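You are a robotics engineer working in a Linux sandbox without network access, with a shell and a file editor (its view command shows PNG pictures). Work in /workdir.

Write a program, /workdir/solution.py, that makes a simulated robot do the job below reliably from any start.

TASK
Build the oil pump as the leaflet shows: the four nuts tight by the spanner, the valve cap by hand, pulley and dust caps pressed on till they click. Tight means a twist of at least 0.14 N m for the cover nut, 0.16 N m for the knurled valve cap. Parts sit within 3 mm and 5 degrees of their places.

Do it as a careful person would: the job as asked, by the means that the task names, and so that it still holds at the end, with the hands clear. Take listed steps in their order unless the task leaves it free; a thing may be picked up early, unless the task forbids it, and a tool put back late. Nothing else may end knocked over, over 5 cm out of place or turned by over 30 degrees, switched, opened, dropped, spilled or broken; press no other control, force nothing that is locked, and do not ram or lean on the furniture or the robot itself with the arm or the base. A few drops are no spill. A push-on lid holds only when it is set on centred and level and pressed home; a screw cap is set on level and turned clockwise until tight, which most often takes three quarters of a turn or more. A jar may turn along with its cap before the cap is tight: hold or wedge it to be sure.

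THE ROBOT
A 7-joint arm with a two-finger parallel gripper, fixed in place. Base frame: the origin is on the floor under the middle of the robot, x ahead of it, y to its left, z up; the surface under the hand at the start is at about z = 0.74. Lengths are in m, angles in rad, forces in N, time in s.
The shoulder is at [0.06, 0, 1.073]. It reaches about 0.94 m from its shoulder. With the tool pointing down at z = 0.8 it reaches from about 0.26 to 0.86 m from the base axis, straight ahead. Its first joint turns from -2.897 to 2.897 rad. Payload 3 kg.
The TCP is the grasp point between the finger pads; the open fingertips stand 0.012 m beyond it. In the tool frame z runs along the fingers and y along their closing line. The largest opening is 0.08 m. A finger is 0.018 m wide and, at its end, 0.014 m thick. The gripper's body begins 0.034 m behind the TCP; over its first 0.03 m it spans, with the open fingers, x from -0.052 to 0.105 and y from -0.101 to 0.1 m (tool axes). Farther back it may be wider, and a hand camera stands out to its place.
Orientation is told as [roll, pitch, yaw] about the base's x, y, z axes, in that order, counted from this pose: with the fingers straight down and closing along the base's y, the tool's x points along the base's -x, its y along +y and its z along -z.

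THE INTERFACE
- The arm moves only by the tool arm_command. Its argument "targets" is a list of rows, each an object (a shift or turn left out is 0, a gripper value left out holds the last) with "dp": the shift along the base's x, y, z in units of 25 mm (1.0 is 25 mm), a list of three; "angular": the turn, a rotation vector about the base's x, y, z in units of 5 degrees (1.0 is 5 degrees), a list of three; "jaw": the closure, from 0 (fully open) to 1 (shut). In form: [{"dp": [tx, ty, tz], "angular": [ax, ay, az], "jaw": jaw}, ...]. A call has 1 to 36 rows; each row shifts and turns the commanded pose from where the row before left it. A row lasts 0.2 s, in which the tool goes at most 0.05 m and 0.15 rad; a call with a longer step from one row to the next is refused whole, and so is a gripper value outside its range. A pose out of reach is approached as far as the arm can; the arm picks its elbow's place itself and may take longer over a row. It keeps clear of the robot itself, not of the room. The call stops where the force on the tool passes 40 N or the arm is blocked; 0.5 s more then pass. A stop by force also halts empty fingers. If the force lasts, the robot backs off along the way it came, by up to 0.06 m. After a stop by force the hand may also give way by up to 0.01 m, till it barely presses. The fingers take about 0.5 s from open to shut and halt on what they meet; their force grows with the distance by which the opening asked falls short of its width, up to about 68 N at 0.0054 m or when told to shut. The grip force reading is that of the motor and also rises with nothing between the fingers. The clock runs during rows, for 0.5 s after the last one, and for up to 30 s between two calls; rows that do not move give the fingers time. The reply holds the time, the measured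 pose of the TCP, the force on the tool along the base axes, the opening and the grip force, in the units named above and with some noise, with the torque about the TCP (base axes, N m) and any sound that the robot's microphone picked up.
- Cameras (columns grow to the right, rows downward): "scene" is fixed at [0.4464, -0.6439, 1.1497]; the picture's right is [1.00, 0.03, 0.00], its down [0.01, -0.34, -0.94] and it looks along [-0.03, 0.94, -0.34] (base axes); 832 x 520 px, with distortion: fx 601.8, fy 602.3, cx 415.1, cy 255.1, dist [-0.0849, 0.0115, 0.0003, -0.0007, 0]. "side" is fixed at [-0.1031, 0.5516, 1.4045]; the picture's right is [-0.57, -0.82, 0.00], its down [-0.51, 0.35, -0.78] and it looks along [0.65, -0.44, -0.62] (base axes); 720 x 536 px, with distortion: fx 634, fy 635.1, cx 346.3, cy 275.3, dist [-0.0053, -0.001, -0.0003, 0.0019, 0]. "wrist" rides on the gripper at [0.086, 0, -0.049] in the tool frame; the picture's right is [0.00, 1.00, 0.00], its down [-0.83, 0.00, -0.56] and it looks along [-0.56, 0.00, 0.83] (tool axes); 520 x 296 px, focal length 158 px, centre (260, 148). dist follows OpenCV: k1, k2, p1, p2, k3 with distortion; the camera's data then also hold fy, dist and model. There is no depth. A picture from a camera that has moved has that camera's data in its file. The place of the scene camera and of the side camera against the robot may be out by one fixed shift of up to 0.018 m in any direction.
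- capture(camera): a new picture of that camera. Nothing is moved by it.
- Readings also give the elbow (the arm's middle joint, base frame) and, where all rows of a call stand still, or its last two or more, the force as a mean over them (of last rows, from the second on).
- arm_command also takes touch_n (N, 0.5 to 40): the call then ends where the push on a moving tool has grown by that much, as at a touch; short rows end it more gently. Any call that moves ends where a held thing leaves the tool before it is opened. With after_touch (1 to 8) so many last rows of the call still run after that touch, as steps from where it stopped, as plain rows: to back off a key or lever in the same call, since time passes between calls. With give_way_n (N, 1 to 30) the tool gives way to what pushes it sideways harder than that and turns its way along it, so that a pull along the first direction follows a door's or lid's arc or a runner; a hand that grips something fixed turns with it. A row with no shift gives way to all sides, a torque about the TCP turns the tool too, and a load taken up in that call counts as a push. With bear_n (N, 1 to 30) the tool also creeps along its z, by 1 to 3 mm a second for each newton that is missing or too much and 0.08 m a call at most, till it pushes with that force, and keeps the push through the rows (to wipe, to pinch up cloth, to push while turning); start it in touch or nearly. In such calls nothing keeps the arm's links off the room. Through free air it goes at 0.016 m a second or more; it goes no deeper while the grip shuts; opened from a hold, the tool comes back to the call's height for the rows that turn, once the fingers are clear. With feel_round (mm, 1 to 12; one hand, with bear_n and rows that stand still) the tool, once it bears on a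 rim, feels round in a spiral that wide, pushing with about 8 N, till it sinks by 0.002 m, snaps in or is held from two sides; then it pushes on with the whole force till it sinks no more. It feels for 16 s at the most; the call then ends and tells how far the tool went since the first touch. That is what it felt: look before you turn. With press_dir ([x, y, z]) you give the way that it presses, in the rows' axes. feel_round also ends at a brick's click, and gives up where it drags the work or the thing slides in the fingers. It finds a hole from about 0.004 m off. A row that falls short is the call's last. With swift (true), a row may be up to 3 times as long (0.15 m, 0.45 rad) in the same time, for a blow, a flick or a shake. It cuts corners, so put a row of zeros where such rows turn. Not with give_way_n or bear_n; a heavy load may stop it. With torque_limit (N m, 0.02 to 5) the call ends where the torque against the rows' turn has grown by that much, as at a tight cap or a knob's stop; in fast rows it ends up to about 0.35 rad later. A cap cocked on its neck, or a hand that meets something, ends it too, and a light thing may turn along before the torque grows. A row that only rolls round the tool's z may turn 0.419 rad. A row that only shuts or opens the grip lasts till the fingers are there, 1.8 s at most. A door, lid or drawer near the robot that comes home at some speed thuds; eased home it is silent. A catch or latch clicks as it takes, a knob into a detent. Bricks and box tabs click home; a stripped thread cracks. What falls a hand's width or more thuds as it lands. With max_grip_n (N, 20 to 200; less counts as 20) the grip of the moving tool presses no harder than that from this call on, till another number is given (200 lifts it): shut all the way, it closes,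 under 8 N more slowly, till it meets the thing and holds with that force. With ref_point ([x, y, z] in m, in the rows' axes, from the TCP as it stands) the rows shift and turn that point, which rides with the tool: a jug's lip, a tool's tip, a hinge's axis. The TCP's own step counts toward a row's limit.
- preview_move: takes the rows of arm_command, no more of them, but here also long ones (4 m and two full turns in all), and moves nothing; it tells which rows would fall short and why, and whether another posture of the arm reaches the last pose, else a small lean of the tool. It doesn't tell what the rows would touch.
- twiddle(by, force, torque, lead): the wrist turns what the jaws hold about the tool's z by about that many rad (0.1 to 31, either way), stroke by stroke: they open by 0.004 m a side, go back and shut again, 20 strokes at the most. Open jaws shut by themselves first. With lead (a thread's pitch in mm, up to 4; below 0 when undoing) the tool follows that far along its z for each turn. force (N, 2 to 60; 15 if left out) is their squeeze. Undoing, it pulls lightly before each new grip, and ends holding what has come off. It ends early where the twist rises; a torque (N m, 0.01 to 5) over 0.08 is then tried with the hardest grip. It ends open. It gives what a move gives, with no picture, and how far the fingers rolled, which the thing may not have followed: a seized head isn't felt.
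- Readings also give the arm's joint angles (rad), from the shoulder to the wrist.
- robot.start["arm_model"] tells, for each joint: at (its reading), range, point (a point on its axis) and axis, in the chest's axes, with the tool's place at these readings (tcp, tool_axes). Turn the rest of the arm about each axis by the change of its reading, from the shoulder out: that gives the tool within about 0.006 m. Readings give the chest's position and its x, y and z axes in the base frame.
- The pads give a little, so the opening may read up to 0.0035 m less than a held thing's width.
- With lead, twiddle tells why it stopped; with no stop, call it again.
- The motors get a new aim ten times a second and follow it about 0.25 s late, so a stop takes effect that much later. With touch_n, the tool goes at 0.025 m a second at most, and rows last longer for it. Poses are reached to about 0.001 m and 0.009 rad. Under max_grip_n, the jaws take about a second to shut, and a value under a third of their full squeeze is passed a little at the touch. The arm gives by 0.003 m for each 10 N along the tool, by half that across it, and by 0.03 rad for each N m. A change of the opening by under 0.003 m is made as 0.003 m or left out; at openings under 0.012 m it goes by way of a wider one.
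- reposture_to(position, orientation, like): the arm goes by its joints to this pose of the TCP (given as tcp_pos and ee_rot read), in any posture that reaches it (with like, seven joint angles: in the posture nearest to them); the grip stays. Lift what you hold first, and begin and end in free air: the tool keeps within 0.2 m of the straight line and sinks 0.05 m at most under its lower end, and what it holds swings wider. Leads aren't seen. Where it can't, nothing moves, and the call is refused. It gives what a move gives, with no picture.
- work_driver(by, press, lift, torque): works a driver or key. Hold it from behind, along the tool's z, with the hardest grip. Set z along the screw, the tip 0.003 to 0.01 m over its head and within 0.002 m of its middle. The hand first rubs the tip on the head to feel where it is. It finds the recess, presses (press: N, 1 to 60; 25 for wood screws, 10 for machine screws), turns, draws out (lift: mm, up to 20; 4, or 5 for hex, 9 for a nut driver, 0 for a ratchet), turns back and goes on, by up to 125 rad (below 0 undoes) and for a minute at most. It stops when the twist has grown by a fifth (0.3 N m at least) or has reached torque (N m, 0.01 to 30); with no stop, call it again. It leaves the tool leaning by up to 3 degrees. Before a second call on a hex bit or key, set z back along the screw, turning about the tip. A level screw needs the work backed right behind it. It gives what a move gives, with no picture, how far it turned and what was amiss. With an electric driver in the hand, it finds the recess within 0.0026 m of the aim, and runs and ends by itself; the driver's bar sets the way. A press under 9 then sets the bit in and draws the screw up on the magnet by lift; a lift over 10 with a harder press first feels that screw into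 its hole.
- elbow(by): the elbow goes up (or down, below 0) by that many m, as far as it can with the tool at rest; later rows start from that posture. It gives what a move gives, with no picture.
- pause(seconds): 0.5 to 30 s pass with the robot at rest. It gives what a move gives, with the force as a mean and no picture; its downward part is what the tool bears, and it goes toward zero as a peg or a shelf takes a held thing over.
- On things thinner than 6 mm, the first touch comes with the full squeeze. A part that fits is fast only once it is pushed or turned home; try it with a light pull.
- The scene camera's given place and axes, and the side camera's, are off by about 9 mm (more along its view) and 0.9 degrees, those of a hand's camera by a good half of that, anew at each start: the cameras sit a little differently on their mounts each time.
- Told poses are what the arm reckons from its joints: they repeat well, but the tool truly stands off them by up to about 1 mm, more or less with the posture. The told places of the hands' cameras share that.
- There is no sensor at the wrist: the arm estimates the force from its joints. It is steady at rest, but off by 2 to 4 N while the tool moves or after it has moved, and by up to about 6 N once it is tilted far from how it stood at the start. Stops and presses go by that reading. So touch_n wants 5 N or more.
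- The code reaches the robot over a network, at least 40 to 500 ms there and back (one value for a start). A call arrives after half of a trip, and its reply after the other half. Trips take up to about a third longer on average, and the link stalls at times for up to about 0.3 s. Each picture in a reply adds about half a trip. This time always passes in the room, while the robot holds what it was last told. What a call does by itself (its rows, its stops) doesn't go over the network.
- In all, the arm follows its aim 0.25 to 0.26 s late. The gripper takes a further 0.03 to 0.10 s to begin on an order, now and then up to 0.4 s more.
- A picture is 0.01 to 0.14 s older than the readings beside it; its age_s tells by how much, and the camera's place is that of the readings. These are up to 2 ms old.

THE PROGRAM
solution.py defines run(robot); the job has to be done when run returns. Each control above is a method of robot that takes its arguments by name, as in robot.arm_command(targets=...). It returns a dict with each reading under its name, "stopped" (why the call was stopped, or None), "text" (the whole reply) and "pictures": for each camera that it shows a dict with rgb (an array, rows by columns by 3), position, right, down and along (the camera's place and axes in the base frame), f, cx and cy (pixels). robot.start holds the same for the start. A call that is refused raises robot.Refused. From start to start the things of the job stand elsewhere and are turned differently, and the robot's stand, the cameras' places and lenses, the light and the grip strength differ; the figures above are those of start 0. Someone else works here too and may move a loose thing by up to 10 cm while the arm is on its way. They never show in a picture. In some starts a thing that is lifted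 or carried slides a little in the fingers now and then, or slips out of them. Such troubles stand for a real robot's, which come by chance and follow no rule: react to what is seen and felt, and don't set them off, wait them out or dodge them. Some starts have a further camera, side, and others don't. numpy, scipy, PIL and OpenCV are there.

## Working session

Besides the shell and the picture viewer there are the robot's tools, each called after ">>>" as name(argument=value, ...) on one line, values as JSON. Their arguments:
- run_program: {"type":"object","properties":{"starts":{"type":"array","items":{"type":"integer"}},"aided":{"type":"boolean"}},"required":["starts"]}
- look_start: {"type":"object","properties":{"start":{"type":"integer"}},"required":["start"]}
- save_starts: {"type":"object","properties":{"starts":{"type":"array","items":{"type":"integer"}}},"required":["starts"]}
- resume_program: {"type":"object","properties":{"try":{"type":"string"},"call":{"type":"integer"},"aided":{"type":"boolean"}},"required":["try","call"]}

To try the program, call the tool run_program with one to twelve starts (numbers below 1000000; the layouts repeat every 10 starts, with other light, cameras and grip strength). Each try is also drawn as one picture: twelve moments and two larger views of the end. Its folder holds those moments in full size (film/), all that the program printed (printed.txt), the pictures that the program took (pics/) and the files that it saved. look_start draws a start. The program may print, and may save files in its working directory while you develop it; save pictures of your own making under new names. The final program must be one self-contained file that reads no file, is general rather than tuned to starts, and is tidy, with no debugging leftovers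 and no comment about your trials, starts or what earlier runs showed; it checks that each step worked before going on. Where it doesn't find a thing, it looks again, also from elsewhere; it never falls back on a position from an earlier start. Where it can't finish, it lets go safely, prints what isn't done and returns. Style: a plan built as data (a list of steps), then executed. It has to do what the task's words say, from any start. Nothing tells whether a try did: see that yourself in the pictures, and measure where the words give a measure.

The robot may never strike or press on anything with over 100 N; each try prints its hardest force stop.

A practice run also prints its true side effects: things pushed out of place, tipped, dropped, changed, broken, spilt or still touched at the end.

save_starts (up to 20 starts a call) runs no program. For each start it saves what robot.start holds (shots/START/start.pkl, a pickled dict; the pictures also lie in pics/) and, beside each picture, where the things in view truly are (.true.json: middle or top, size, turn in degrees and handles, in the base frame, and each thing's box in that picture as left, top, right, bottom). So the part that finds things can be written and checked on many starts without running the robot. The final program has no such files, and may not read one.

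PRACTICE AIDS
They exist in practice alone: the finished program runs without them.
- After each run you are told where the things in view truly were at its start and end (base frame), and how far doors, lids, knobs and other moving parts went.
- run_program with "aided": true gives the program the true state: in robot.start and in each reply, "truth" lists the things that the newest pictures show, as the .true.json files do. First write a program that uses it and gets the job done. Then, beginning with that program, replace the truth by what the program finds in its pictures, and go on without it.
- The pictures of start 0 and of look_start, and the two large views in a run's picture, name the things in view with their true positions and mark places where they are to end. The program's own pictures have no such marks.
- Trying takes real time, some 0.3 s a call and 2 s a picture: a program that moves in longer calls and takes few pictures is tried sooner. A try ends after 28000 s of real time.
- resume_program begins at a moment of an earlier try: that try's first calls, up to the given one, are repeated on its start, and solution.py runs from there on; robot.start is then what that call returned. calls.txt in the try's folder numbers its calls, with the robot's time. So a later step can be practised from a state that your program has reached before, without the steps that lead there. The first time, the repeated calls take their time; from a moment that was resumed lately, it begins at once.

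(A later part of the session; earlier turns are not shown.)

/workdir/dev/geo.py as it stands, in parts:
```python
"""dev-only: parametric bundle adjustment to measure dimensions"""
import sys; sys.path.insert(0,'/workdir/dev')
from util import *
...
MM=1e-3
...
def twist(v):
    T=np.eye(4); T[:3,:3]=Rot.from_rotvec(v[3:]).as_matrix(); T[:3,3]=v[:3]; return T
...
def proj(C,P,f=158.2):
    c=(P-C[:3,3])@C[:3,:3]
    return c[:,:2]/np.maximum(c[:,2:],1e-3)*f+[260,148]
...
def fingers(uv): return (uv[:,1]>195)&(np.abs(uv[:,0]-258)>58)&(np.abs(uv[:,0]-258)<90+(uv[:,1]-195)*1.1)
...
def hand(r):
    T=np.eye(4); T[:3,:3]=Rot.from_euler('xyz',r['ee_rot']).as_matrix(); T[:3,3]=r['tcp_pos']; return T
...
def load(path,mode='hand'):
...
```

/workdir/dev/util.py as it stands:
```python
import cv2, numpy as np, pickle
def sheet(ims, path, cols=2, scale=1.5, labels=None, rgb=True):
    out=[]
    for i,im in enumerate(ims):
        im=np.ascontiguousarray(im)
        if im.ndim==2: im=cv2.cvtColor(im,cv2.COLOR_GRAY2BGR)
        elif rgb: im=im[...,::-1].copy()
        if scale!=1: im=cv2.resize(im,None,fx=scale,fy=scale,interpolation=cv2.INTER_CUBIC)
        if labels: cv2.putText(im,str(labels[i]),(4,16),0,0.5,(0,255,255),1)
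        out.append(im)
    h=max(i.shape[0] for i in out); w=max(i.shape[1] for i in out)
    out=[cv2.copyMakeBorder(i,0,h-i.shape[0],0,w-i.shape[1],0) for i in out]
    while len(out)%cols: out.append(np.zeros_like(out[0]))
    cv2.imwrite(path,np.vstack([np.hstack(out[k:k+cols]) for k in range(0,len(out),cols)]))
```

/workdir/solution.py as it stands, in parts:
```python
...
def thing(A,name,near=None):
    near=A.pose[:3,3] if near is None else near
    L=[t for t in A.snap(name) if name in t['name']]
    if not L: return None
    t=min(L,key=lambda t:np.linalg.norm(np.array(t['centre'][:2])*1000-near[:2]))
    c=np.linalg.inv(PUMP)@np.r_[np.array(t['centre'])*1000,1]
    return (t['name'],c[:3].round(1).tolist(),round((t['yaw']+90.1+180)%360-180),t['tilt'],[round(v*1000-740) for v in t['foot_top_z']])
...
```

View /workdir/v/a.png

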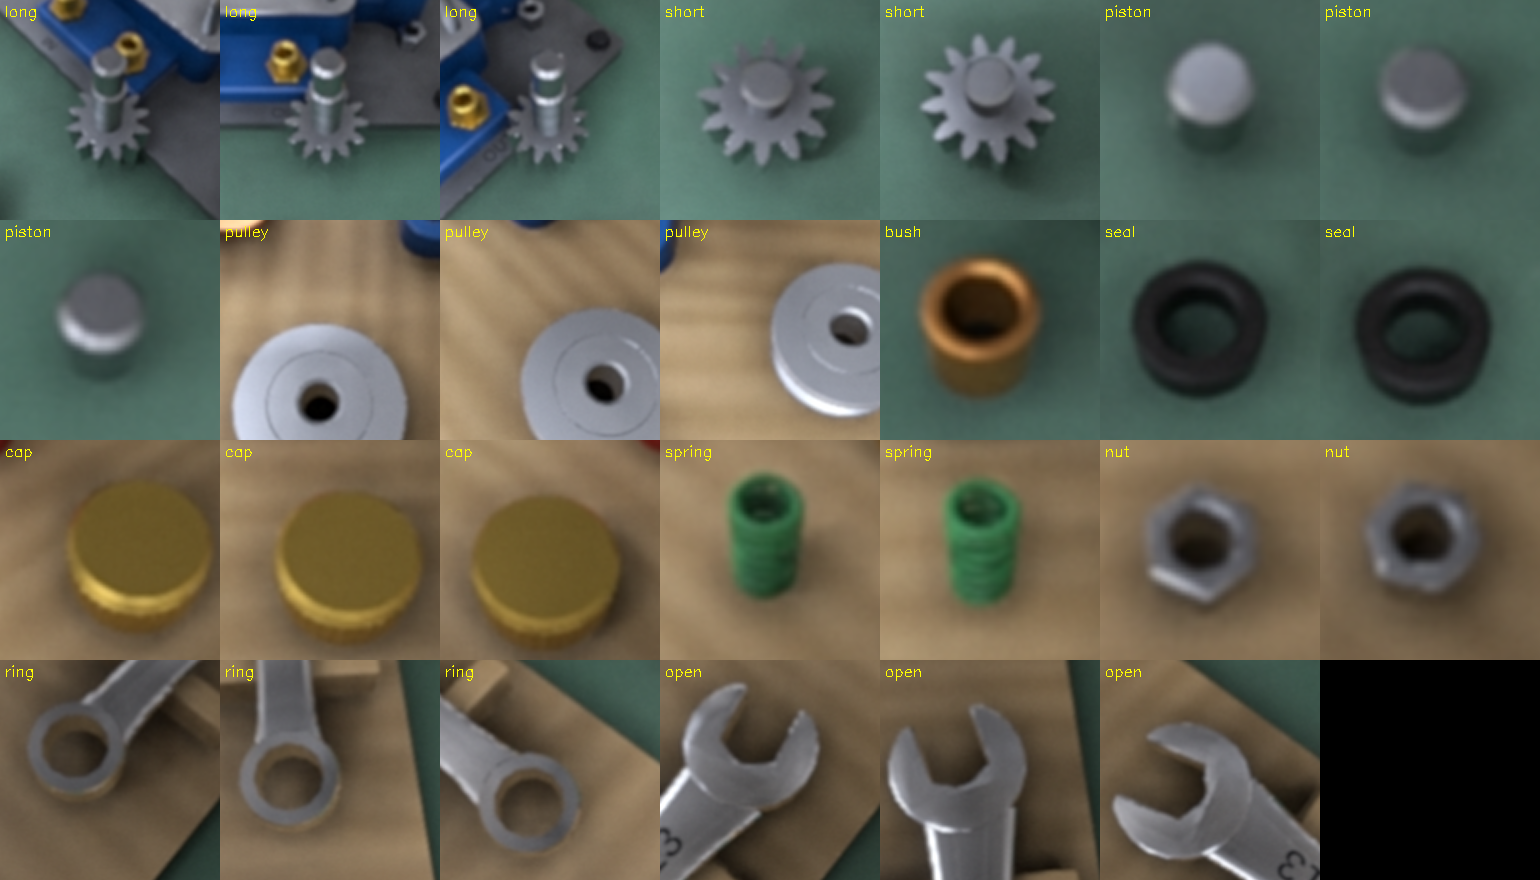

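View /workdir/v/b.png

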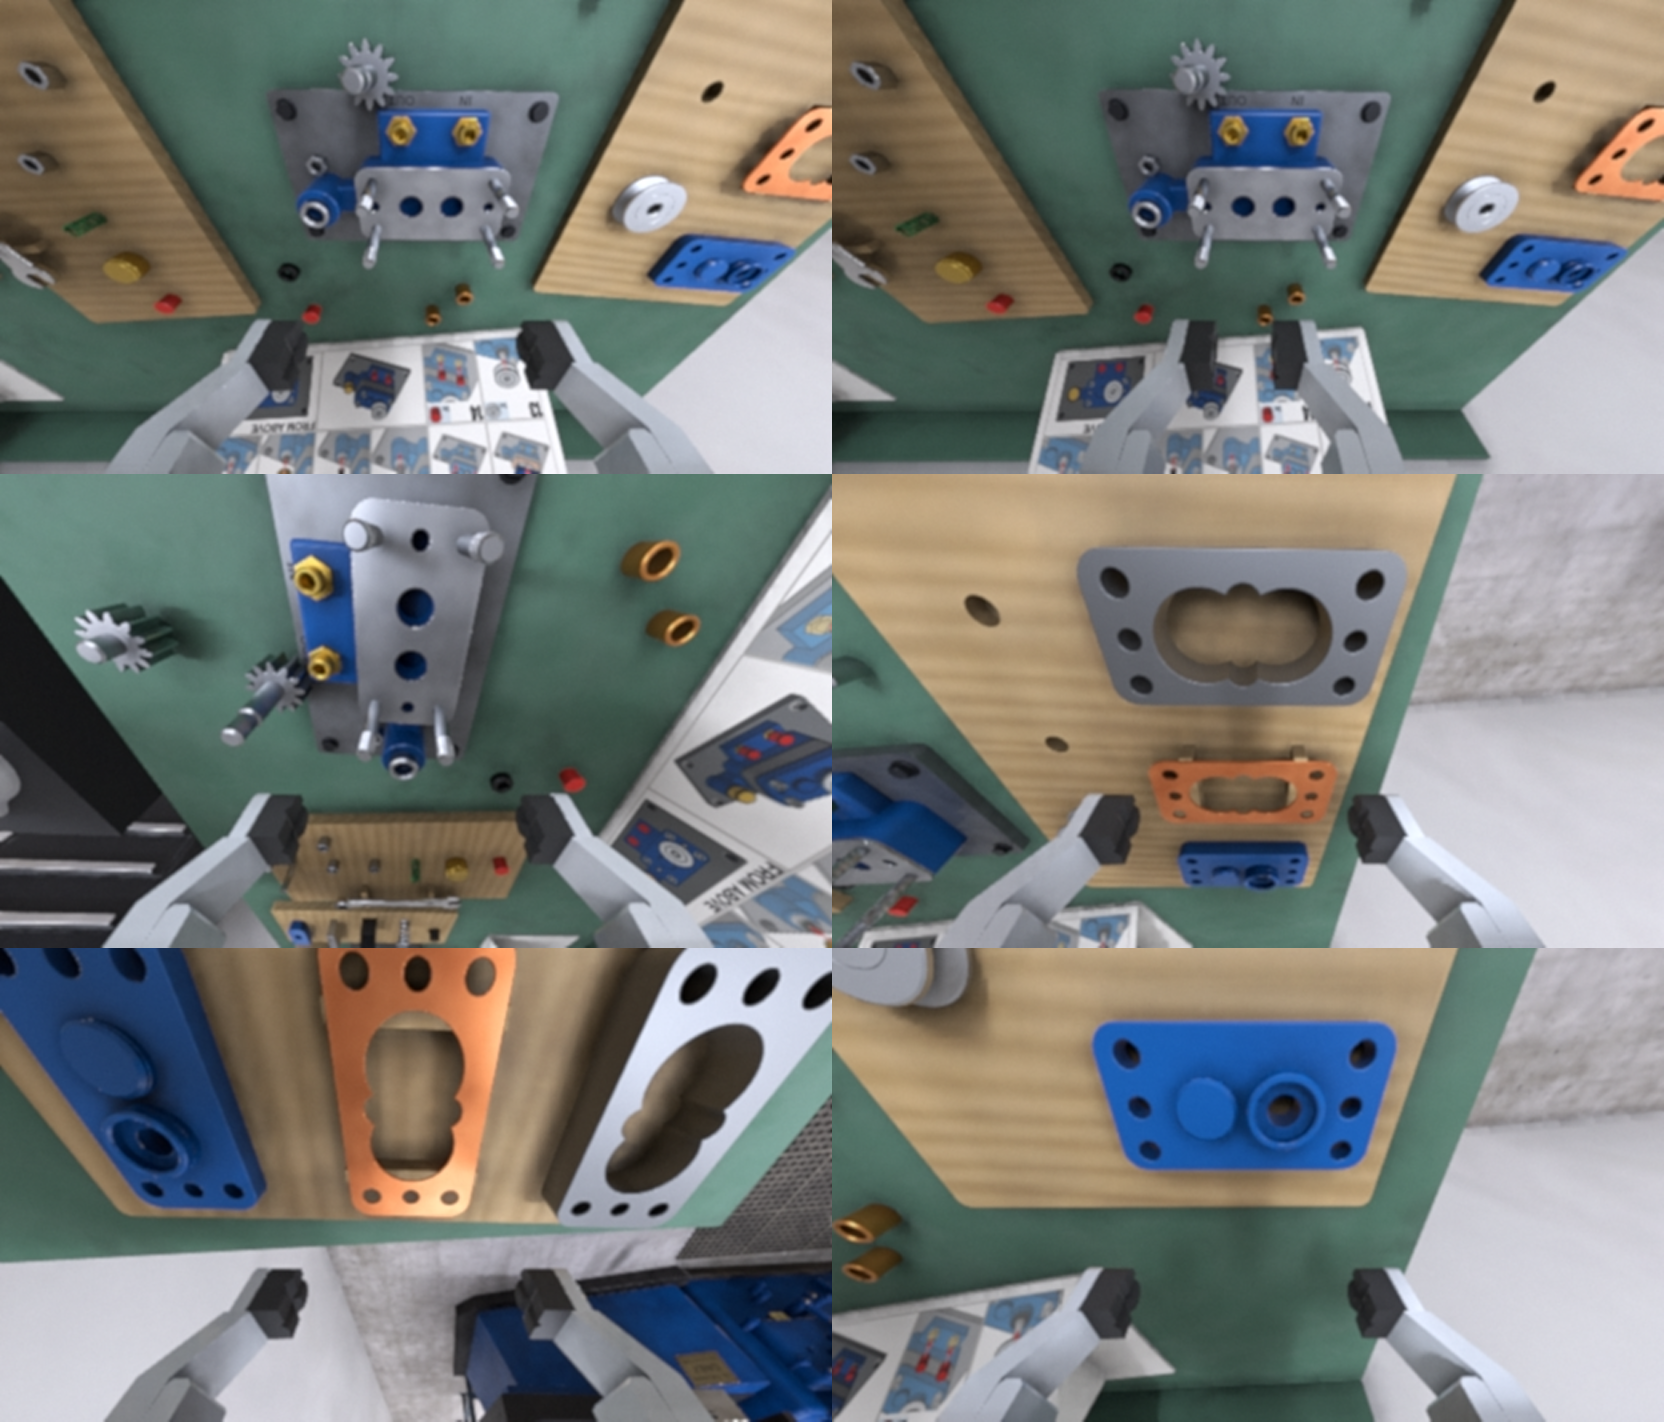

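```bash
cd /workdir; python3 - <<'E'
import sys; sys.path.insert(0,'dev')
from geo import *
L=pickle.load(open('runs/005_start0/log.pkl','rb'))
par=pickle.load(open('dev/par1.pkl','rb'))
C=MOUNT@twist(np.array([par[f'Ac{j}'] for j in range(6)])*MM)
ims=[]
for i in (4,2):
    w=L[i][1]['gripper_width']*1000
    y=np.arange(-10,60,0.125); z=np.arange(50,-20,-0.125)
    Y,Z=np.meshgrid(y,z); P=np.c_[np.full(Y.size,-9.),Y.ravel()+w/2,Z.ravel()]*MM
    uv=(proj(C,P).reshape(*Y.shape,2)-.5).astype(np.float32)
    im=cv2.remap(L[i][2]['rgb'],uv[...,0],uv[...,1],cv2.INTER_CUBIC)
    im[::80]=(255,0,0); im[:,::80]=(255,0,0); ims.append(im)
sheet(ims,'v/a.png',cols=2,scale=1)
E
```

```text
(no output)
```

View /workdir/v/a.png

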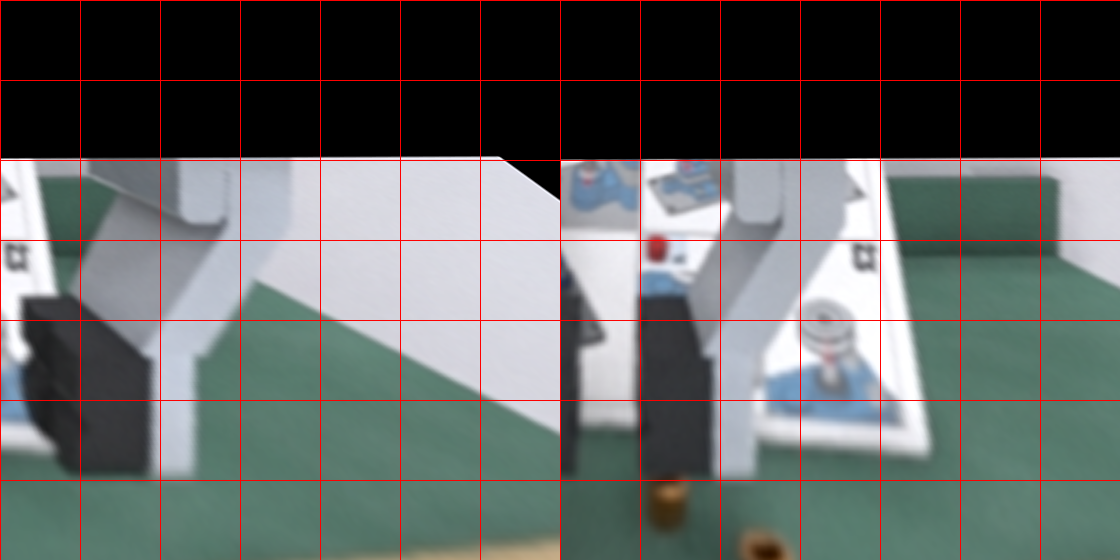

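```bash
mkdir -p /workdir/src; cd /workdir
cat > src/a_geometry.py <<'E'
"""Builds the oil pump with the wrist camera as the only eye.

Lengths are in mm and angles in rad. Poses are 4 x 4 matrices in the base frame. The hand frame
sits at the TCP with z up the fingers, y along their closing line and the camera on its -x side.
The pump frame sits on the bench under the gear bores, +x toward the valve, the ports at -y.
"""
from dataclasses import dataclass, field

import cv2
import numpy as np
from scipy.spatial.transform import Rotation

BENCH = 740.0
SHOULDER = np.array([60.0, 0.0, 1073.0])
rad = np.radians


class Trouble(Exception):
    """A step did not come out as it should."""


# ---------------------------------------------------------------- poses

def frame(x=0.0, y=0.0, z=0.0, yaw=0.0):
    c, s = np.cos(yaw), np.sin(yaw)
    return np.array([[c, -s, 0, x], [s, c, 0, y], [0, 0, 1, z], [0, 0, 0, 1.0]])


def turned(x=0.0, y=0.0, z=0.0):
    pose = np.eye(4)
    pose[:3, :3] = Rotation.from_rotvec([x, y, z]).as_matrix()
    return pose


def inverse(pose):
    out = np.eye(4)
    out[:3, :3] = pose[:3, :3].T
    out[:3, 3] = -pose[:3, 3] @ pose[:3, :3]
    return out


def carry(pose, points):
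    return np.asarray(points, float) @ pose[:3, :3].T + pose[:3, 3]


def wrap(angle, period=2 * np.pi):
    return (angle + period / 2) % period - period / 2


def yaw_of(pose):
    return np.arctan2(pose[1, 0] - pose[0, 1], pose[0, 0] + pose[1, 1])


def tilt_of(pose):
    return np.arccos(np.clip(pose[2, 2], -1, 1))


def turn_between(a, b):
    return Rotation.from_matrix(b[:3, :3] @ a[:3, :3].T).as_rotvec()


def apart(a, b):
    """Level distance between two poses."""
    return np.hypot(*(a[:2, 3] - b[:2, 3]))


def at_height(pose, z):
    return frame(z=z - pose[2, 3]) @ pose


E
cat > src/b_shapes.py <<'E'
# ---------------------------------------------------------------- what the things look like

def ring(r, z, x=0.0, y=0.0, arc=(0, 360)):
    """Points on a level circle, each with its tangent."""
    span = rad(arc[1] - arc[0])
    n = int(np.clip(span * r / 2.2, 2 * span, 5 * span))
    a = rad(arc[0]) + (np.arange(n) + 0.5) * span / n
    return np.c_[x + r * np.cos(a), y + r * np.sin(a), np.full(n, z), -np.sin(a), np.cos(a), 0 * a]


def line(a, b, z, spacing=5.0):
    a, b = np.array(a, float), np.array(b, float)
    length = np.linalg.norm(b - a)
    n = max(1, round(length / spacing))
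    points = a + (b - a) * (np.arange(n)[:, None] + 0.5) / n
    return np.c_[points, np.full(n, z), np.tile(np.r_[(b - a) / length, 0], (n, 1))]


def rectangle(hx, hy, corner, z, x=0.0, y=0.0, spacing=5.0):
    ax, ay = hx - corner, hy - corner
    return np.vstack([line((x - ax, y + s * hy), (x + ax, y + s * hy), z, spacing) for s in (-1, 1)]
                     + [line((x + s * hx, y - ay), (x + s * hx, y + ay), z, spacing) for s in (-1, 1)])


def moved(pose, edges):
    return np.c_[carry(pose, edges[:, :3]), edges[:, 3:] @ pose[:3, :3].T]


def around(edges, count):
    return np.vstack([moved(frame(yaw=k * 2 * np.pi / count), edges) for k in range(count)])


def box(x, y, z0, z1, hx, hy, corner=0.0):
    return x, y, z0, z1, hx, hy, corner


def rod(r, z0, z1, x=0.0, y=0.0):
    return box(x, y, z0, z1, r, r, r)


@dataclass(eq=False)
class Shape:
    """A kind of thing, standing upright on its origin."""
    name: str
    solids: list                # upright boxes with rounded corners
    edges: list                 # edges that show in a picture
    paint: list                 # (colour, points that have it)
    period: float = 0.0         # the turn after which it looks the same; 0 if it is round

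    def __post_init__(self):
        self.solids = np.array(self.solids, float)
        self.edges = np.vstack(self.edges)
        self.height = self.solids[:, 3].max()
        x, y, _, _, hx, hy, corner = self.solids.T
        self.radius = (np.hypot(abs(x) + hx - corner, abs(y) + hy - corner) + corner).max()


@dataclass(eq=False)
class Thing:
    shape: Shape
    pose: np.ndarray
    score: float = 0.0

    def distance(self, points):
        """Distance from points to the thing's surface, below zero inside."""
        p = carry(inverse(self.pose), points).astype(np.float32)
        nearest = np.full(p.shape[:-1], np.inf, np.float32)
        for x, y, z0, z1, hx, hy, corner in self.shape.solids.tolist():
            dx, dy = abs(p[..., 0] - x) - (hx - corner), abs(p[..., 1] - y) - (hy - corner)
            level = np.hypot(np.maximum(dx, 0), np.maximum(dy, 0)) + np.minimum(np.maximum(dx, dy), 0) - corner
            nearest = np.minimum(nearest, np.maximum(level, np.maximum(z0 - p[..., 2], p[..., 2] - z1)))
        return nearest


STUDS = [(42, 19), (-42, -19), (-42, 19), (42, -19)]
VALVE = (81.7, 0)
PORTS = [(22, -50.2), (-22, -50.2)]


def flange(z):
    return ([rectangle(54, 29, 9, z)] + [ring(4.7, z, x, y) for x, y in STUDS]
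            + [ring(4.4, z, x) for x in (-42, 42)])


def pocket(z):
    return [ring(18.1, z, 15, arc=(-120, 120)), ring(18.1, z, -15, arc=(60, 300))]


def gear(name, top, end):
    tooth = [line((13.6, s * 2.1), (17.0, s * 0.9), 33, 1.8) for s in (-1, 1)] + [ring(12.2, 33, arc=(0, 30))]
    return Shape(name, [rod(6, 0, top), rod(16.5, 13, 33)], [around(np.vstack(tooth), 12), ring(end, top - 0.5)],
                 [('grey', ring(9.5, 33)), ('grey', ring(2, top))], rad(30))


PUMP = Shape(
    'pump',
    [box(14, -10, 0, 10, 100, 62, 6), box(0, 0, 10, 40, 54, 29, 8), box(0, -45, 10, 22, 37.8, 17),
     box(62, 0, 10, 32, 12, 10), rod(14, 10, 44, *VALVE), rod(9.5, 44, 53, *VALVE)]
    + [rod(4, 40, 83, *p) for p in STUDS] + [rod(9, 22, 30, *p) for p in PORTS] + [rod(6, 30, 38, *p) for p in PORTS],
    [rectangle(100, 62, 8, 10, 14, -10, 8), rectangle(54, 29.1, 9, 40), ring(6.65, 53, *VALVE), ring(9.4, 53, *VALVE),
     line((-37, -61.8), (37, -61.8), 22)] + [line((x, -61), (x, -33), 22) for x in (-37.8, 37.8)]
    + [ring(9.1, 40, x) for x in (-15, 15)] + [ring(4.05, 40, x) for x in (-42, 42)]
    + [ring(3.75, 38, *p) for p in PORTS] + [ring(2.95, 83, *p) for p in STUDS],
    [('blue', rectangle(7, 9, 0, 22, 0, -48)), ('grey', rectangle(30, 19, 0, 40, spacing=15))], 2 * np.pi)
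BUSH = Shape('bush', [rod(9, 0, 18)], [ring(9, 17.5), ring(6.3, 18)], [('bronze', ring(7.6, 18))])
DOWEL = Shape('dowel', [rod(4, 0, 42)], [ring(4, 41.3)], [('grey', ring(1.5, 42))])
CHAMBER = Shape('chamber', [box(0, 0, 0, 20, 54, 29, 8)], flange(20) + pocket(20),
                [('grey', rectangle(30, 24, 22, 20))], np.pi)
LONG_GEAR = gear('long gear', 78, 5)
SHORT_GEAR = gear('short gear', 46, 6)
GASKET = Shape('gasket', [box(0, 0, 0, 2, 54, 29, 8)], flange(2) + pocket(2),
               [('copper', rectangle(30, 24, 22, 2))], np.pi)
COVER = Shape('cover', [box(0, 0, 0, 12, 54, 29, 8), rod(14, 12, 21, -15), rod(11.7, 12, 17, 15)],
              flange(12) + [ring(14, 21, -15), ring(11.3, 21, -15), ring(11.7, 16, 15)],
              [('blue', rectangle(30, 24, 22, 12))], 2 * np.pi)
NUT = Shape('nut', [rod(7.2, 0, 11)], [around(line((6.5, -3), (6.5, 3), 10.3, 2), 6), ring(4, 10.7)],
            [('grey', ring(5.4, 11))], rad(60))
PISTON = Shape('piston', [rod(6, 0, 16)], [ring(6, 15.2)], [('grey', ring(3, 16))])
SPRING = Shape('spring', [rod(6, 0, 23)], [ring(6, 22.5), ring(3.6, 23)], [('green', ring(4.8, 23))])
VALVE_CAP = Shape('valve cap', [rod(13.4, 0, 17)], [ring(12.6, 16.6)], [('brass', ring(8, 17))])
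SEAL = Shape('seal', [rod(11, 0, 10)], [ring(11, 9.2), ring(6.4, 9.5)], [('black', ring(8.7, 10))])
PULLEY = Shape('pulley', [rod(22, 0, 16)], [ring(22, 15.6), ring(5.1, 16)], [('grey', ring(14, 16))])
DUST_CAP = Shape('dust cap', [rod(9, 0, 14)], [ring(9, 13.4)], [('red', ring(5, 14))])

# The spanner's origin is under the middle of its shank, its open jaw at +x.
JAW = frame(62.85, 2.45, 4, rad(15))
SPANNER = Shape(
    'spanner', [box(-14, 0, 2, 6, 66, 6.5), rod(10.3, 0, 8.7, -88), rod(14.9, 1.5, 6.5, 61.3, 2)],
    [ring(7.24, 8.7, -88), ring(10.24, 8.7, -88, arc=(45, 315)),
     ring(14.85, 6.5, 61.3, 1.98, (55, 140)), ring(14.85, 6.5, 61.3, 1.98, (-135, -25))]
    + [line((-74, s * 5.9), (44, s * 7.1), 5) for s in (-1, 1)]
    + [moved(JAW, line((-3, s * 6.8), (9, s * 6.8), 2.5, 2)) for s in (-1, 1)],
    [('grey', line((-70, 0), (50, 0), 6, 10))], 2 * np.pi)


E
cat > src/c_eye.py <<'E'
# ---------------------------------------------------------------- seeing

MOUNT = frame(-86, 0, 49) @ turned(y=-np.arcsin(0.5623)) @ frame(yaw=np.pi / 2) @ turned(x=np.pi)

# Each colour as log red/green and log blue/green, with the spread of each.
COLOURS = {
    'grey': (0.0, 0.1, 0.25, 0.3),
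    'blue': (-1.3, 1.2, 1.0, 0.6),
    'copper': (1.1, -1.0, 0.35, 0.6),
    'bronze': (0.8, -1.2, 0.4, 0.7),
    'brass': (0.45, -1.7, 0.3, 0.7),
    'red': (2.4, 0.0, 0.9, 0.6),
    'green': (-1.5, -0.9, 0.6, 0.45),
    'black': (0.0, 0.0, 0.4, 0.4),
}
OPPONENT = np.array([[0.2, 0.2, 0.2], [1, -1, 0], [0, -1, 1]], np.float32)


def likeness(colour, rgb):
    """How much linear RGB values look like a colour, from 0 to 1."""
    log = np.log(np.maximum(rgb, 0) + 0.01)
    red, blue, red_spread, blue_spread = COLOURS[colour]
    miss = ((log[..., 0] - log[..., 1] - red) / red_spread) ** 2 + ((log[..., 2] - log[..., 1] - blue) / blue_spread) ** 2
    if colour == 'black':
        miss += (np.maximum(log[..., 1] + 2.0, 0) / 0.5) ** 2
    return 1 / (1 + (miss / 2) ** 2)


def edge_field(rgb):
    """Edge direction as a complex number of twice its angle, near 1 in size at any clear edge."""
    image = cv2.transform(rgb, OPPONENT)
    gx, gy = cv2.Sobel(image, -1, 1, 0, scale=1 / 8), cv2.Sobel(image, -1, 0, 1, scale=1 / 8)
    add = np.ones((1, 3), np.float32)
    xx, yy, xy = (cv2.transform(product, add) for product in (gx * gx, gy * gy, gx * gy))
    floor = (0.03 * cv2.blur(rgb[..., 1], (5, 5)) + 0.004) ** 2
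    return (yy - xx - 2j * xy) / (xx + yy + floor)


def finger_blocks(width):
    """Corners of convex blocks that make up the two fingers."""
    outlines = [[(0, -12), (14.5, -12), (14.5, 5.5), (0, 5.5)], [(8, 5.5), (15.5, 5.5), (26, 21), (17, 21)],
                [(11, 21), (26, 21), (26, 34), (11, 34)]]
    return [np.array([(x, side * (width / 2 + y), z) for x in (-9, 9) for y, z in outline])
            for side in (-1, 1) for outline in outlines]


@dataclass(eq=False)
class Eye:
    """The wrist camera: its place on the hand and its response to a grey thing."""
    mount: np.ndarray = field(default_factory=MOUNT.copy)
    white: np.ndarray = field(default_factory=lambda: np.ones(3, np.float32))


class View:
    """One picture with the hand's pose at the time."""

    def __init__(self, eye, picture, hand, width):
        self.eye, self.hand, self.width = eye, hand, width
        self.lens = np.array([[picture['f'], 0, picture['cx'] - 0.5], [0, picture['f'], picture['cy'] - 0.5], [0, 0, 1]])
        self.raw = (picture['rgb'].astype(np.float32) / 128) ** 2.2
        self.develop()

    def develop(self):
        self.rgb = self.raw / self.eye.white
        self.image = cv2.transform(self.rgb, OPPONENT)
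        self.field = edge_field(self.rgb)
        self.clear = np.zeros(self.raw.shape[:2], np.uint8)
        self.clear[3:-3, 3:-3] = 1
        body = np.array([(x, y, 34) for x in (-20, 20) for y in (-100, 100)])
        for block in finger_blocks(self.width) + [body]:
            hull = cv2.convexHull(self.project(carry(self.hand, block)).round().astype(np.int32))
            cv2.fillConvexPoly(self.clear, hull, 0)
            cv2.polylines(self.clear, [hull], True, 0, 4)

    @property
    def camera(self):
        return self.hand @ self.eye.mount

    def project(self, points):
        p = carry(inverse(self.camera), points) @ self.lens.T
        return p[..., :2] / np.maximum(p[..., 2:], 1)

    def sees(self, points, others=()):
        """Which points are in the picture and not behind the fingers or the given things."""
        rows, columns = self.clear.shape
        u, v = np.clip(self.project(points).round(), 0, [columns - 1, rows - 1]).astype(int).T
        seen = self.clear[v, u] > 0
        ray = self.camera[:3, 3] - points
        ray /= np.linalg.norm(ray, axis=1, keepdims=True)
        marks = points[:, None] + ray[:, None] * np.r_[1.5:12:1.5, 12:90:3][:, None]
        for other in others:
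            close = seen[:, None] & (np.linalg.norm(marks[..., :2] - other.pose[:2, 3], axis=-1)
                                     < other.shape.radius + other.shape.height * np.sin(tilt_of(other.pose)))
            close[close] = other.distance(marks[close]) < -0.3
            seen &= ~close.any(1)
        return seen

    def edges(self, thing, others=()):
        """The thing's visible edge points, their pixels and the edges' directions in the picture."""
        edges = moved(thing.pose, thing.shape.edges)
        edges = edges[self.sees(edges[:, :3], [thing, *others])]
        pixels = self.project(edges[:, :3])
        along = self.project(edges[:, :3] + 0.1 * edges[:, 3:]) - pixels
        return edges[:, :3], pixels, along / (np.linalg.norm(along, axis=1, keepdims=True) + 1e-9)

    def nearest_edge(self, pixels, along, reach):
        """How far across the strongest nearby edge lies from each pixel, and how much to trust it."""
        steps = np.arange(-reach - 1, reach + 1.01, 0.5)
        across = along[:, ::-1] * [-1, 1]
        profile = sum(sample(self.image, (pixels + k * along)[:, None] + across[:, None] * steps[:, None])
                      for k in (-0.7, 0, 0.7)) / 3
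        slope = np.linalg.norm(profile[:, 2:] - profile[:, :-2], axis=-1)
        left, middle, right, steps = slope[:, :-2], slope[:, 1:-1], slope[:, 2:], steps[2:-2]
        peak = np.where((middle > left) & (middle >= right), middle * np.exp(-0.5 * (steps / reach) ** 2), 0)
        best = np.arange(len(pixels)), peak.argmax(1)
        left, middle, right = left[best], middle[best], right[best]
        offset = steps[best[1]] + 0.25 * (left - right) / np.minimum(left - 2 * middle + right, -1e-9)
        contrast = middle / (profile[..., 0].mean(1) + 0.05)
        return np.where(peak[best] > 0, offset, 0), np.where(peak[best] > 0, np.clip(contrast * 6 - 0.2, 0, 1), 0)


def sample(image, pixels):
    pixels = pixels.astype(np.float32)
    return cv2.remap(image, pixels[..., 0], pixels[..., 1], cv2.INTER_CUBIC, borderMode=cv2.BORDER_REPLICATE)


def fit(views, thing, leeway, others=(), reaches=(3, 2, 1.5), axes=np.eye(4), mount_leeway=None):
    """Moves a thing, and the camera's mount if it has leeway, till its edges lie on those in the views.

    A leeway holds the likely error of the three shifts and the three turns.
    """
    spread = np.r_[leeway, np.zeros(6) if mount_leeway is None else mount_leeway]
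    eye, total = views[0].eye, np.zeros(12)
    for reach in reaches:
        rows, misses, trusts = [], [], []
        for view in views:
            points, pixels, along = view.edges(thing, others)
            if not len(points):
                continue
            miss, trust = view.nearest_edge(pixels, along, reach)
            across, p = along[:, ::-1] * [-1, 1], carry(inverse(view.camera), points)
            slope = np.c_[across, -(across * p[:, :2]).sum(1) / p[:, 2]] * view.lens[0, 0] / p[:, 2:]
            push = slope @ view.camera[:3, :3].T
            lever = np.cross(points - thing.pose[:3, 3], push)
            rows.append(np.c_[push @ axes[:3, :3], lever @ axes[:3, :3], -slope, -np.cross(p, slope)] * spread)
            misses.append(miss)
            trusts.append(trust)
        if not rows:
            break
        rows, misses, trusts = np.vstack(rows), np.concatenate(misses), np.concatenate(trusts)
        step = np.zeros(12)
        for _ in range(6):
            weight = trusts / (1 + ((misses - rows @ step) / (0.3 * reach)) ** 2) / 0.7 ** 2
            step = np.linalg.solve(rows.T @ (rows * weight[:, None]) + np.eye(12), rows.T @ (weight * misses) - total)
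        total += step
        step *= spread
        place = thing.pose[:3, 3] + axes[:3, :3] @ step[:3]
        thing.pose = turned(*axes[:3, :3] @ step[3:6]) @ thing.pose
        thing.pose[:3, 3] = place
        eye.mount = eye.mount @ frame(*step[6:9]) @ turned(*step[9:])
    thing.score = judge(views, thing, others)
    return thing


def judge(views, thing, others=()):
    """How well the views bear out a thing by its edges and its colours, from 0 to 1."""
    agreement, seen = 0.0, 0.0
    paint = np.zeros((len(thing.shape.paint), 2))
    for view in views:
        points, pixels, along = view.edges(thing, others)
        u, v = pixels.round().astype(int).T
        weight = (100 / np.linalg.norm(thing.pose[:3, 3] - view.camera[:3, 3])) ** 3
        agreement += weight * (view.field[v, u] * (along[:, 0] - 1j * along[:, 1]) ** 2).real.sum()
        seen += weight * len(points)
        for tally, (colour, points) in zip(paint, thing.shape.paint):
            points = carry(thing.pose, points[:, :3])
            u, v = view.project(points[view.sees(points, [thing, *others])]).round().astype(int).T
            tally += weight * likeness(colour, view.rgb[v, u]).sum(), weight * len(u)
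    if not seen:
        return 0.0
    return max(agreement / seen, 0) * np.sqrt(np.prod((paint[:, 0] + 1e-3) / (paint[:, 1] + 2e-3)))


class Map:
    """A patch of the bench seen from straight above, at any height, merged from several views."""

    MARGIN = 130

    def __init__(self, views, centre, half_x, half_y, step):
        self.views, self.step, self.layers = views, step, {}
        self.pad = int(self.MARGIN / step)
        self.size = np.array([2 * int(half / step) + 1 for half in (half_x, half_y)])
        self.corner = at_height(centre, 0) @ frame(*-(self.size // 2) * step)

    def layer(self, z):
        """Edge directions and colours as they would be if everything lay at height z."""
        z = round(z / self.step) * self.step
        if z not in self.layers:
            columns, rows = self.size + 2 * self.pad
            edges, rgb = np.zeros((rows, columns), np.complex64), np.zeros((rows, columns, 3), np.float32)
            total = np.full((rows, columns), 1e-3, np.float32)
            origin = self.corner @ frame(-self.pad * self.step, -self.pad * self.step, z)
            for view in self.views:
                eye = carry(inverse(origin), view.camera[:3, 3]) / self.step
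                low = np.maximum(eye[:2] - 1.4 * eye[2], 0).astype(int)
                high = np.minimum(eye[:2] + 1.4 * eye[2], [columns, rows]).astype(int)
                if (high - low).min() < 8:
                    continue
                plane = inverse(view.camera) @ origin @ frame(*low * self.step)
                warp = view.lens @ (plane[:3, [0, 1, 3]] * [self.step, self.step, 1])
                image, clear = (cv2.warpPerspective(source, warp, tuple((high - low).tolist()),
                                                    flags=cv2.INTER_LINEAR | cv2.WARP_INVERSE_MAP)
                                for source in (view.rgb, view.clear))
                patch = np.s_[low[1]:high[1], low[0]:high[0]]
                y, x = np.ogrid[patch]
                slant = ((x - eye[0]) ** 2 + (y - eye[1]) ** 2) / eye[2] ** 2
                weight = (clear * np.maximum(1 - slant / 1.96, 0) ** 2).astype(np.float32)
                edges[patch] += weight * edge_field(image)
                rgb[patch] += weight[..., None] * image
                total[patch] += weight
            self.layers[z] = {'edges': edges / total, 'rgb': rgb / total[..., None]}
        return self.layers[z]

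    def shifted(self, name, x, y, z):
        layer = self.layer(z)
        if name not in layer:
            layer[name] = likeness(name, layer['rgb'])
        i, j = self.pad + round(y / self.step), self.pad + round(x / self.step)
        return layer[name][i:i + self.size[1], j:j + self.size[0]]

    def search(self, shape, poses, count):
        """The best places for a shape, held in any of the given poses about each point of the map."""
        best, choice = np.zeros(self.size[::-1], np.float32), np.zeros(self.size[::-1], int)
        for k, pose in enumerate(poses):
            edges = moved(pose, shape.edges[::1 + len(shape.edges) // 100])
            score = sum(self.shifted('edges', x, y, z) * complex(tx, -ty) ** 2 for x, y, z, tx, ty, _ in edges.tolist())
            score = np.maximum(score.real, 0) / len(edges)
            for colour, points in shape.paint:
                points = carry(pose, points[::1 + len(points) // 8, :3]).tolist()
                score *= np.sqrt(sum(self.shifted(colour, *point) for point in points) / len(points))
            choice[score > best] = k
            best = np.maximum(best, score)
        found = []
        for _ in range(count):
            _, score, _, (j, i) = cv2.minMaxLoc(best)
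            found.append(Thing(shape, self.corner @ frame(j * self.step, i * self.step) @ poses[choice[i, j]], score))
            cv2.circle(best, (j, i), int(min(shape.radius, 25) / self.step) + 1, 0, -1)
        return found


def stances(shape, heights, step):
    """Upright poses at the given heights, turned so finely that no edge moves by over a step."""
    count = int(np.ceil(shape.period * min(shape.radius, 70) / (2 * step))) or 1
    return [frame(z=z, yaw=k * shape.period / count) for z in heights for k in range(count)]


E
cat > dev/lib.py <<'E'
import sys,glob,pickle,time,json; sys.path.insert(0,'/workdir/dev')
_src=''.join(open(f).read() for f in sorted(glob.glob('/workdir/src/*.py')))
open('/tmp/sol_lib.py','w').write(_src); sys.path.insert(0,'/tmp')
from sol_lib import *
from util import sheet
np.set_printoptions(precision=2,suppress=True,linewidth=200)
def hand_of(r):
    T=np.eye(4); T[:3,:3]=Rotation.from_euler('xyz',r['ee_rot']).as_matrix(); T[:3,3]=np.array(r['tcp_pos'])*1000; return T
def show(view,things,sc=2,crop=None,others=()):
    im=np.clip(view.raw**(1/2.2)*128,0,255).astype(np.uint8); im=cv2.resize(im,None,fx=sc,fy=sc,interpolation=cv2.INTER_CUBIC)
    for t in things:
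        P,uv,_=view.edges(t,others)
        for q in (uv+.5)*sc-.5: cv2.circle(im,(int(q[0]*16),int(q[1]*16)),12,(255,0,255),-1,cv2.LINE_AA,4)
    if crop:
        c=((view.project(carry(things[0].pose,[0,0,things[0].shape.height*.7]))+.5)*sc).astype(int)
        im=cv2.getRectSubPix(im,(crop,crop),(float(c[0]),float(c[1])))
    return im
def fmt(T): return f'({T[0,3]:.1f},{T[1,3]:.1f},{T[2,3]:.1f},{np.degrees(yaw_of(T)):.1f})'
E
cat > dev/t6.py <<'E'
from lib import *
print(MOUNT)
ims=[]
for s in range(20,30):
    L=pickle.load(open(f'runs/030_start{s}/log.pkl','rb')); eye=Eye(); out=[]; t0=time.time()
    for t,r,p in L[1:]:
        v=View(eye,p,hand_of(r),80)
        m=Map([v],v.hand@frame(70),250,300,3.0)
        c=m.search(PUMP,stances(PUMP,[BENCH],3.0),2)
        for t in c:
            s0=t.score; fit([v],t,(10,10,10,0,0,.1)); out.append((t.score,s0,t,v))
    out.sort(key=lambda o:-o[0])
    print(s,f'{time.time()-t0:.1f}s',' '.join(f'{o[0]:.2f}/{o[1]:.2f}{fmt(o[2].pose)}' for o in out[:5]))
    ims.append(show(out[0][3],[out[0][2]],3,360))
sheet(ims,'v/a.png',5,1)
E
python3 dev/t6.py
```

```text
[[  0.     0.83   0.56 -86.  ]
 [  1.    -0.    -0.     0.  ]
 [  0.     0.56  -0.83  49.  ]
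 [  0.     0.     0.     1.  ]]
20 0.8s 0.62/0.56(493.5,141.8,739.3,-89.3) 0.56/0.44(494.8,149.9,740.6,-89.5) 0.20/0.21(493.5,180.8,742.3,-90.0) 0.12/0.16(467.3,37.5,735.7,174.1) 0.11/0.18(450.4,74.0,738.8,98.8)
21 0.8s 0.58/0.55(626.4,-129.7,739.0,-136.0) 0.50/0.49(631.4,-137.0,740.9,-136.1) 0.21/0.22(610.6,-156.9,740.2,-137.0) 0.17/0.23(644.9,-105.3,742.5,-133.1) 0.05/0.09(528.2,264.7,744.0,44.7)
22 0.8s 0.61/0.55(537.7,247.5,741.8,-90.5) 0.61/0.57(537.5,245.4,744.5,-90.0) 0.23/0.27(537.7,214.5,743.8,-90.0) 0.22/0.20(549.0,220.0,722.0,-121.1) 0.16/0.21(488.6,-497.7,734.7,90.3)
23 0.8s 0.55/0.45(583.0,244.1,731.0,-89.9) 0.50/0.58(583.3,245.0,734.1,-90.4) 0.18/0.21(581.5,212.7,737.4,-88.9) 0.18/0.18(524.7,-487.4,731.8,96.4) 0.18/0.20(576.3,213.2,737.0,-95.5)
24 0.9s 0.56/0.51(280.4,550.1,734.2,-45.2) 0.55/0.55(279.6,548.1,734.0,-45.3) 0.20/0.23(298.7,524.2,737.0,-48.2) 0.19/0.20(298.3,525.3,738.8,-47.1) 0.16/0.20(749.5,-12.3,740.6,142.0)
25 0.8s 0.54/0.56(238.8,586.2,747.2,-46.1) 0.52/0.46(239.6,585.3,749.1,-46.0) 0.17/0.20(217.8,606.4,747.9,-36.7) 0.14/0.19(728.6,29.3,737.5,134.2) 0.13/0.18(201.4,516.8,747.9,129.6)
26 0.8s 0.46/0.46(386.6,514.0,742.5,-45.6) 0.14/0.18(404.1,495.7,733.4,-77.0) 0.13/0.18(343.4,457.9,742.3,140.0) 0.11/0.13(694.7,46.8,738.6,-40.8) 0.07/0.12(622.4,-6.9,742.1,135.2)
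27 0.9s 0.56/0.53(313.1,517.4,738.8,-45.4) 0.55/0.52(315.5,516.2,740.1,-45.6) 0.20/0.21(292.0,536.7,738.7,-42.9) 0.19/0.20(292.4,535.9,740.5,-41.1) 0.17/0.16(791.8,-47.5,742.8,142.5)
28 0.8s 0.47/0.51(238.8,518.7,741.1,-45.7) 0.35/0.29(237.2,513.3,738.9,-45.4) 0.15/0.19(549.4,53.5,741.3,-45.8) 0.14/0.25(252.7,433.0,732.7,127.1) 0.14/0.13(721.9,-38.0,740.8,143.1)
29 0.8s 0.53/0.50(534.4,287.3,737.2,-90.7) 0.51/0.45(534.5,290.6,736.1,-90.8) 0.19/0.23(535.3,263.4,732.9,-90.9) 0.15/0.21(464.5,-436.2,741.0,93.2) 0.13/0.22(528.2,318.1,743.3,-86.7)
```

View /workdir/v/a.png

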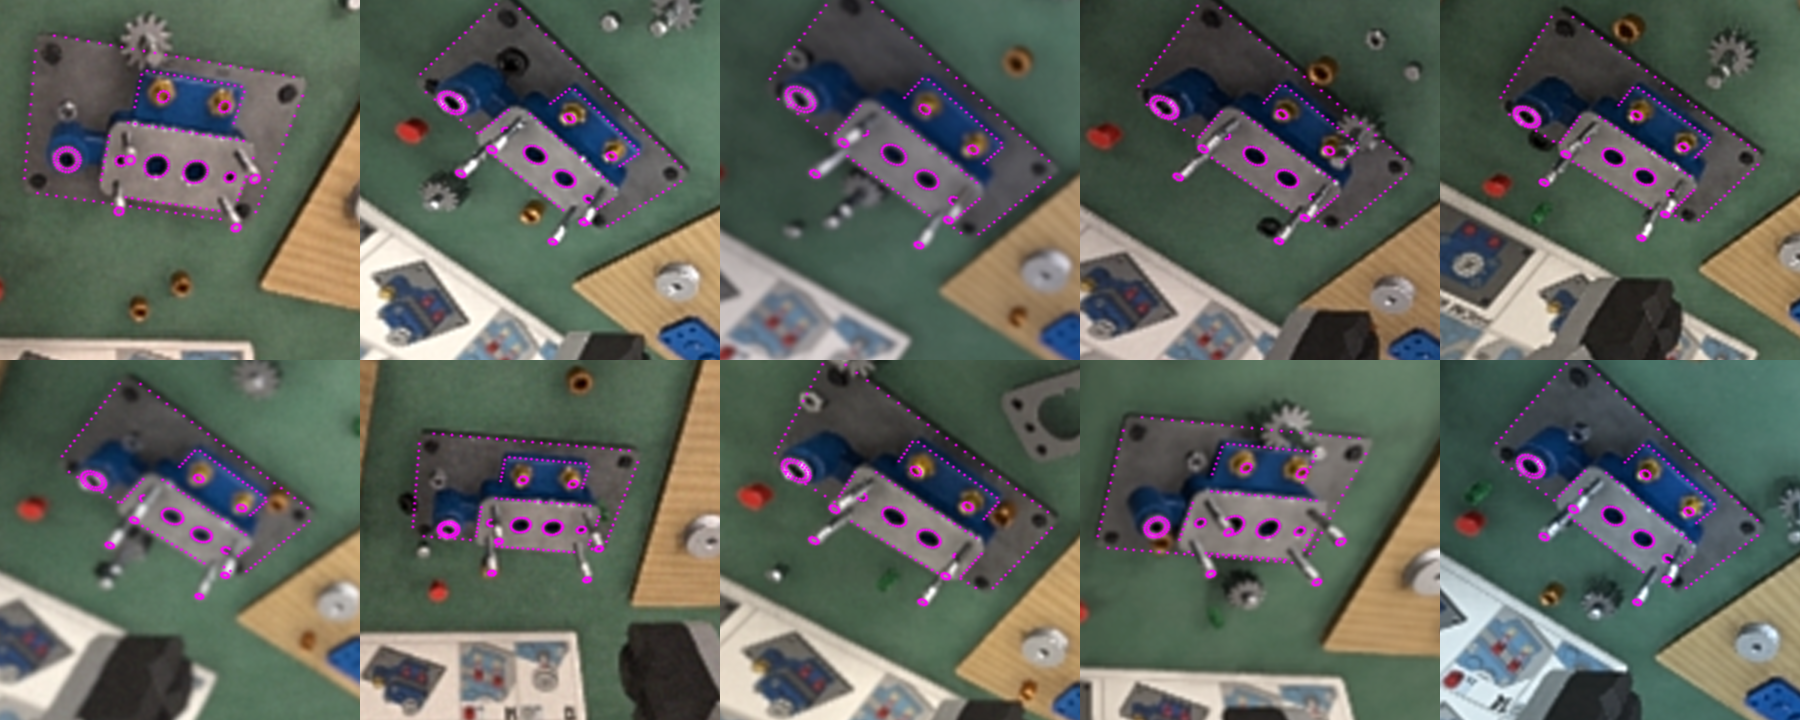

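```bash
cd /workdir; cat > dev/t7.py <<'E'
from lib import *
ims=[]
for s in range(20,30):
    L=pickle.load(open(f'runs/030_start{s}/log.pkl','rb')); eye=Eye(); out=[]
    V=[View(eye,p,hand_of(r),80) for t,r,p in L[1:]]
    for v in V:
        t=Map([v],v.hand@frame(70),250,300,3.0).search(PUMP,stances(PUMP,[BENCH],3.0),1)[0]
        fit([v],t,(10,10,10,0,0,.1)); out.append(t)
    pump=max(out,key=lambda t:t.score)
    fit([v for v,t in zip(V,out) if t.score>.3],pump,(10,10,.5,0,0,.1),mount_leeway=(6,6,6,.01,.01,.01))
    m=Map(V,pump.pose,400,180,2.0); im=m.layer(750)['rgb']
    im=np.clip(im**(1/2.2)*128,0,255).astype(np.uint8)[::-1].copy()
    cy,cx=im.shape[0]//2,im.shape[1]//2
    im[cy%50::50,::3]=(255,0,0); im[::3,cx%50::50]=(255,0,0)
    ims.append(im)
sheet(ims,'v/a.png',3,1.2,list(range(10)))
E
python3 dev/t7.py
```

```text
(no output)
```

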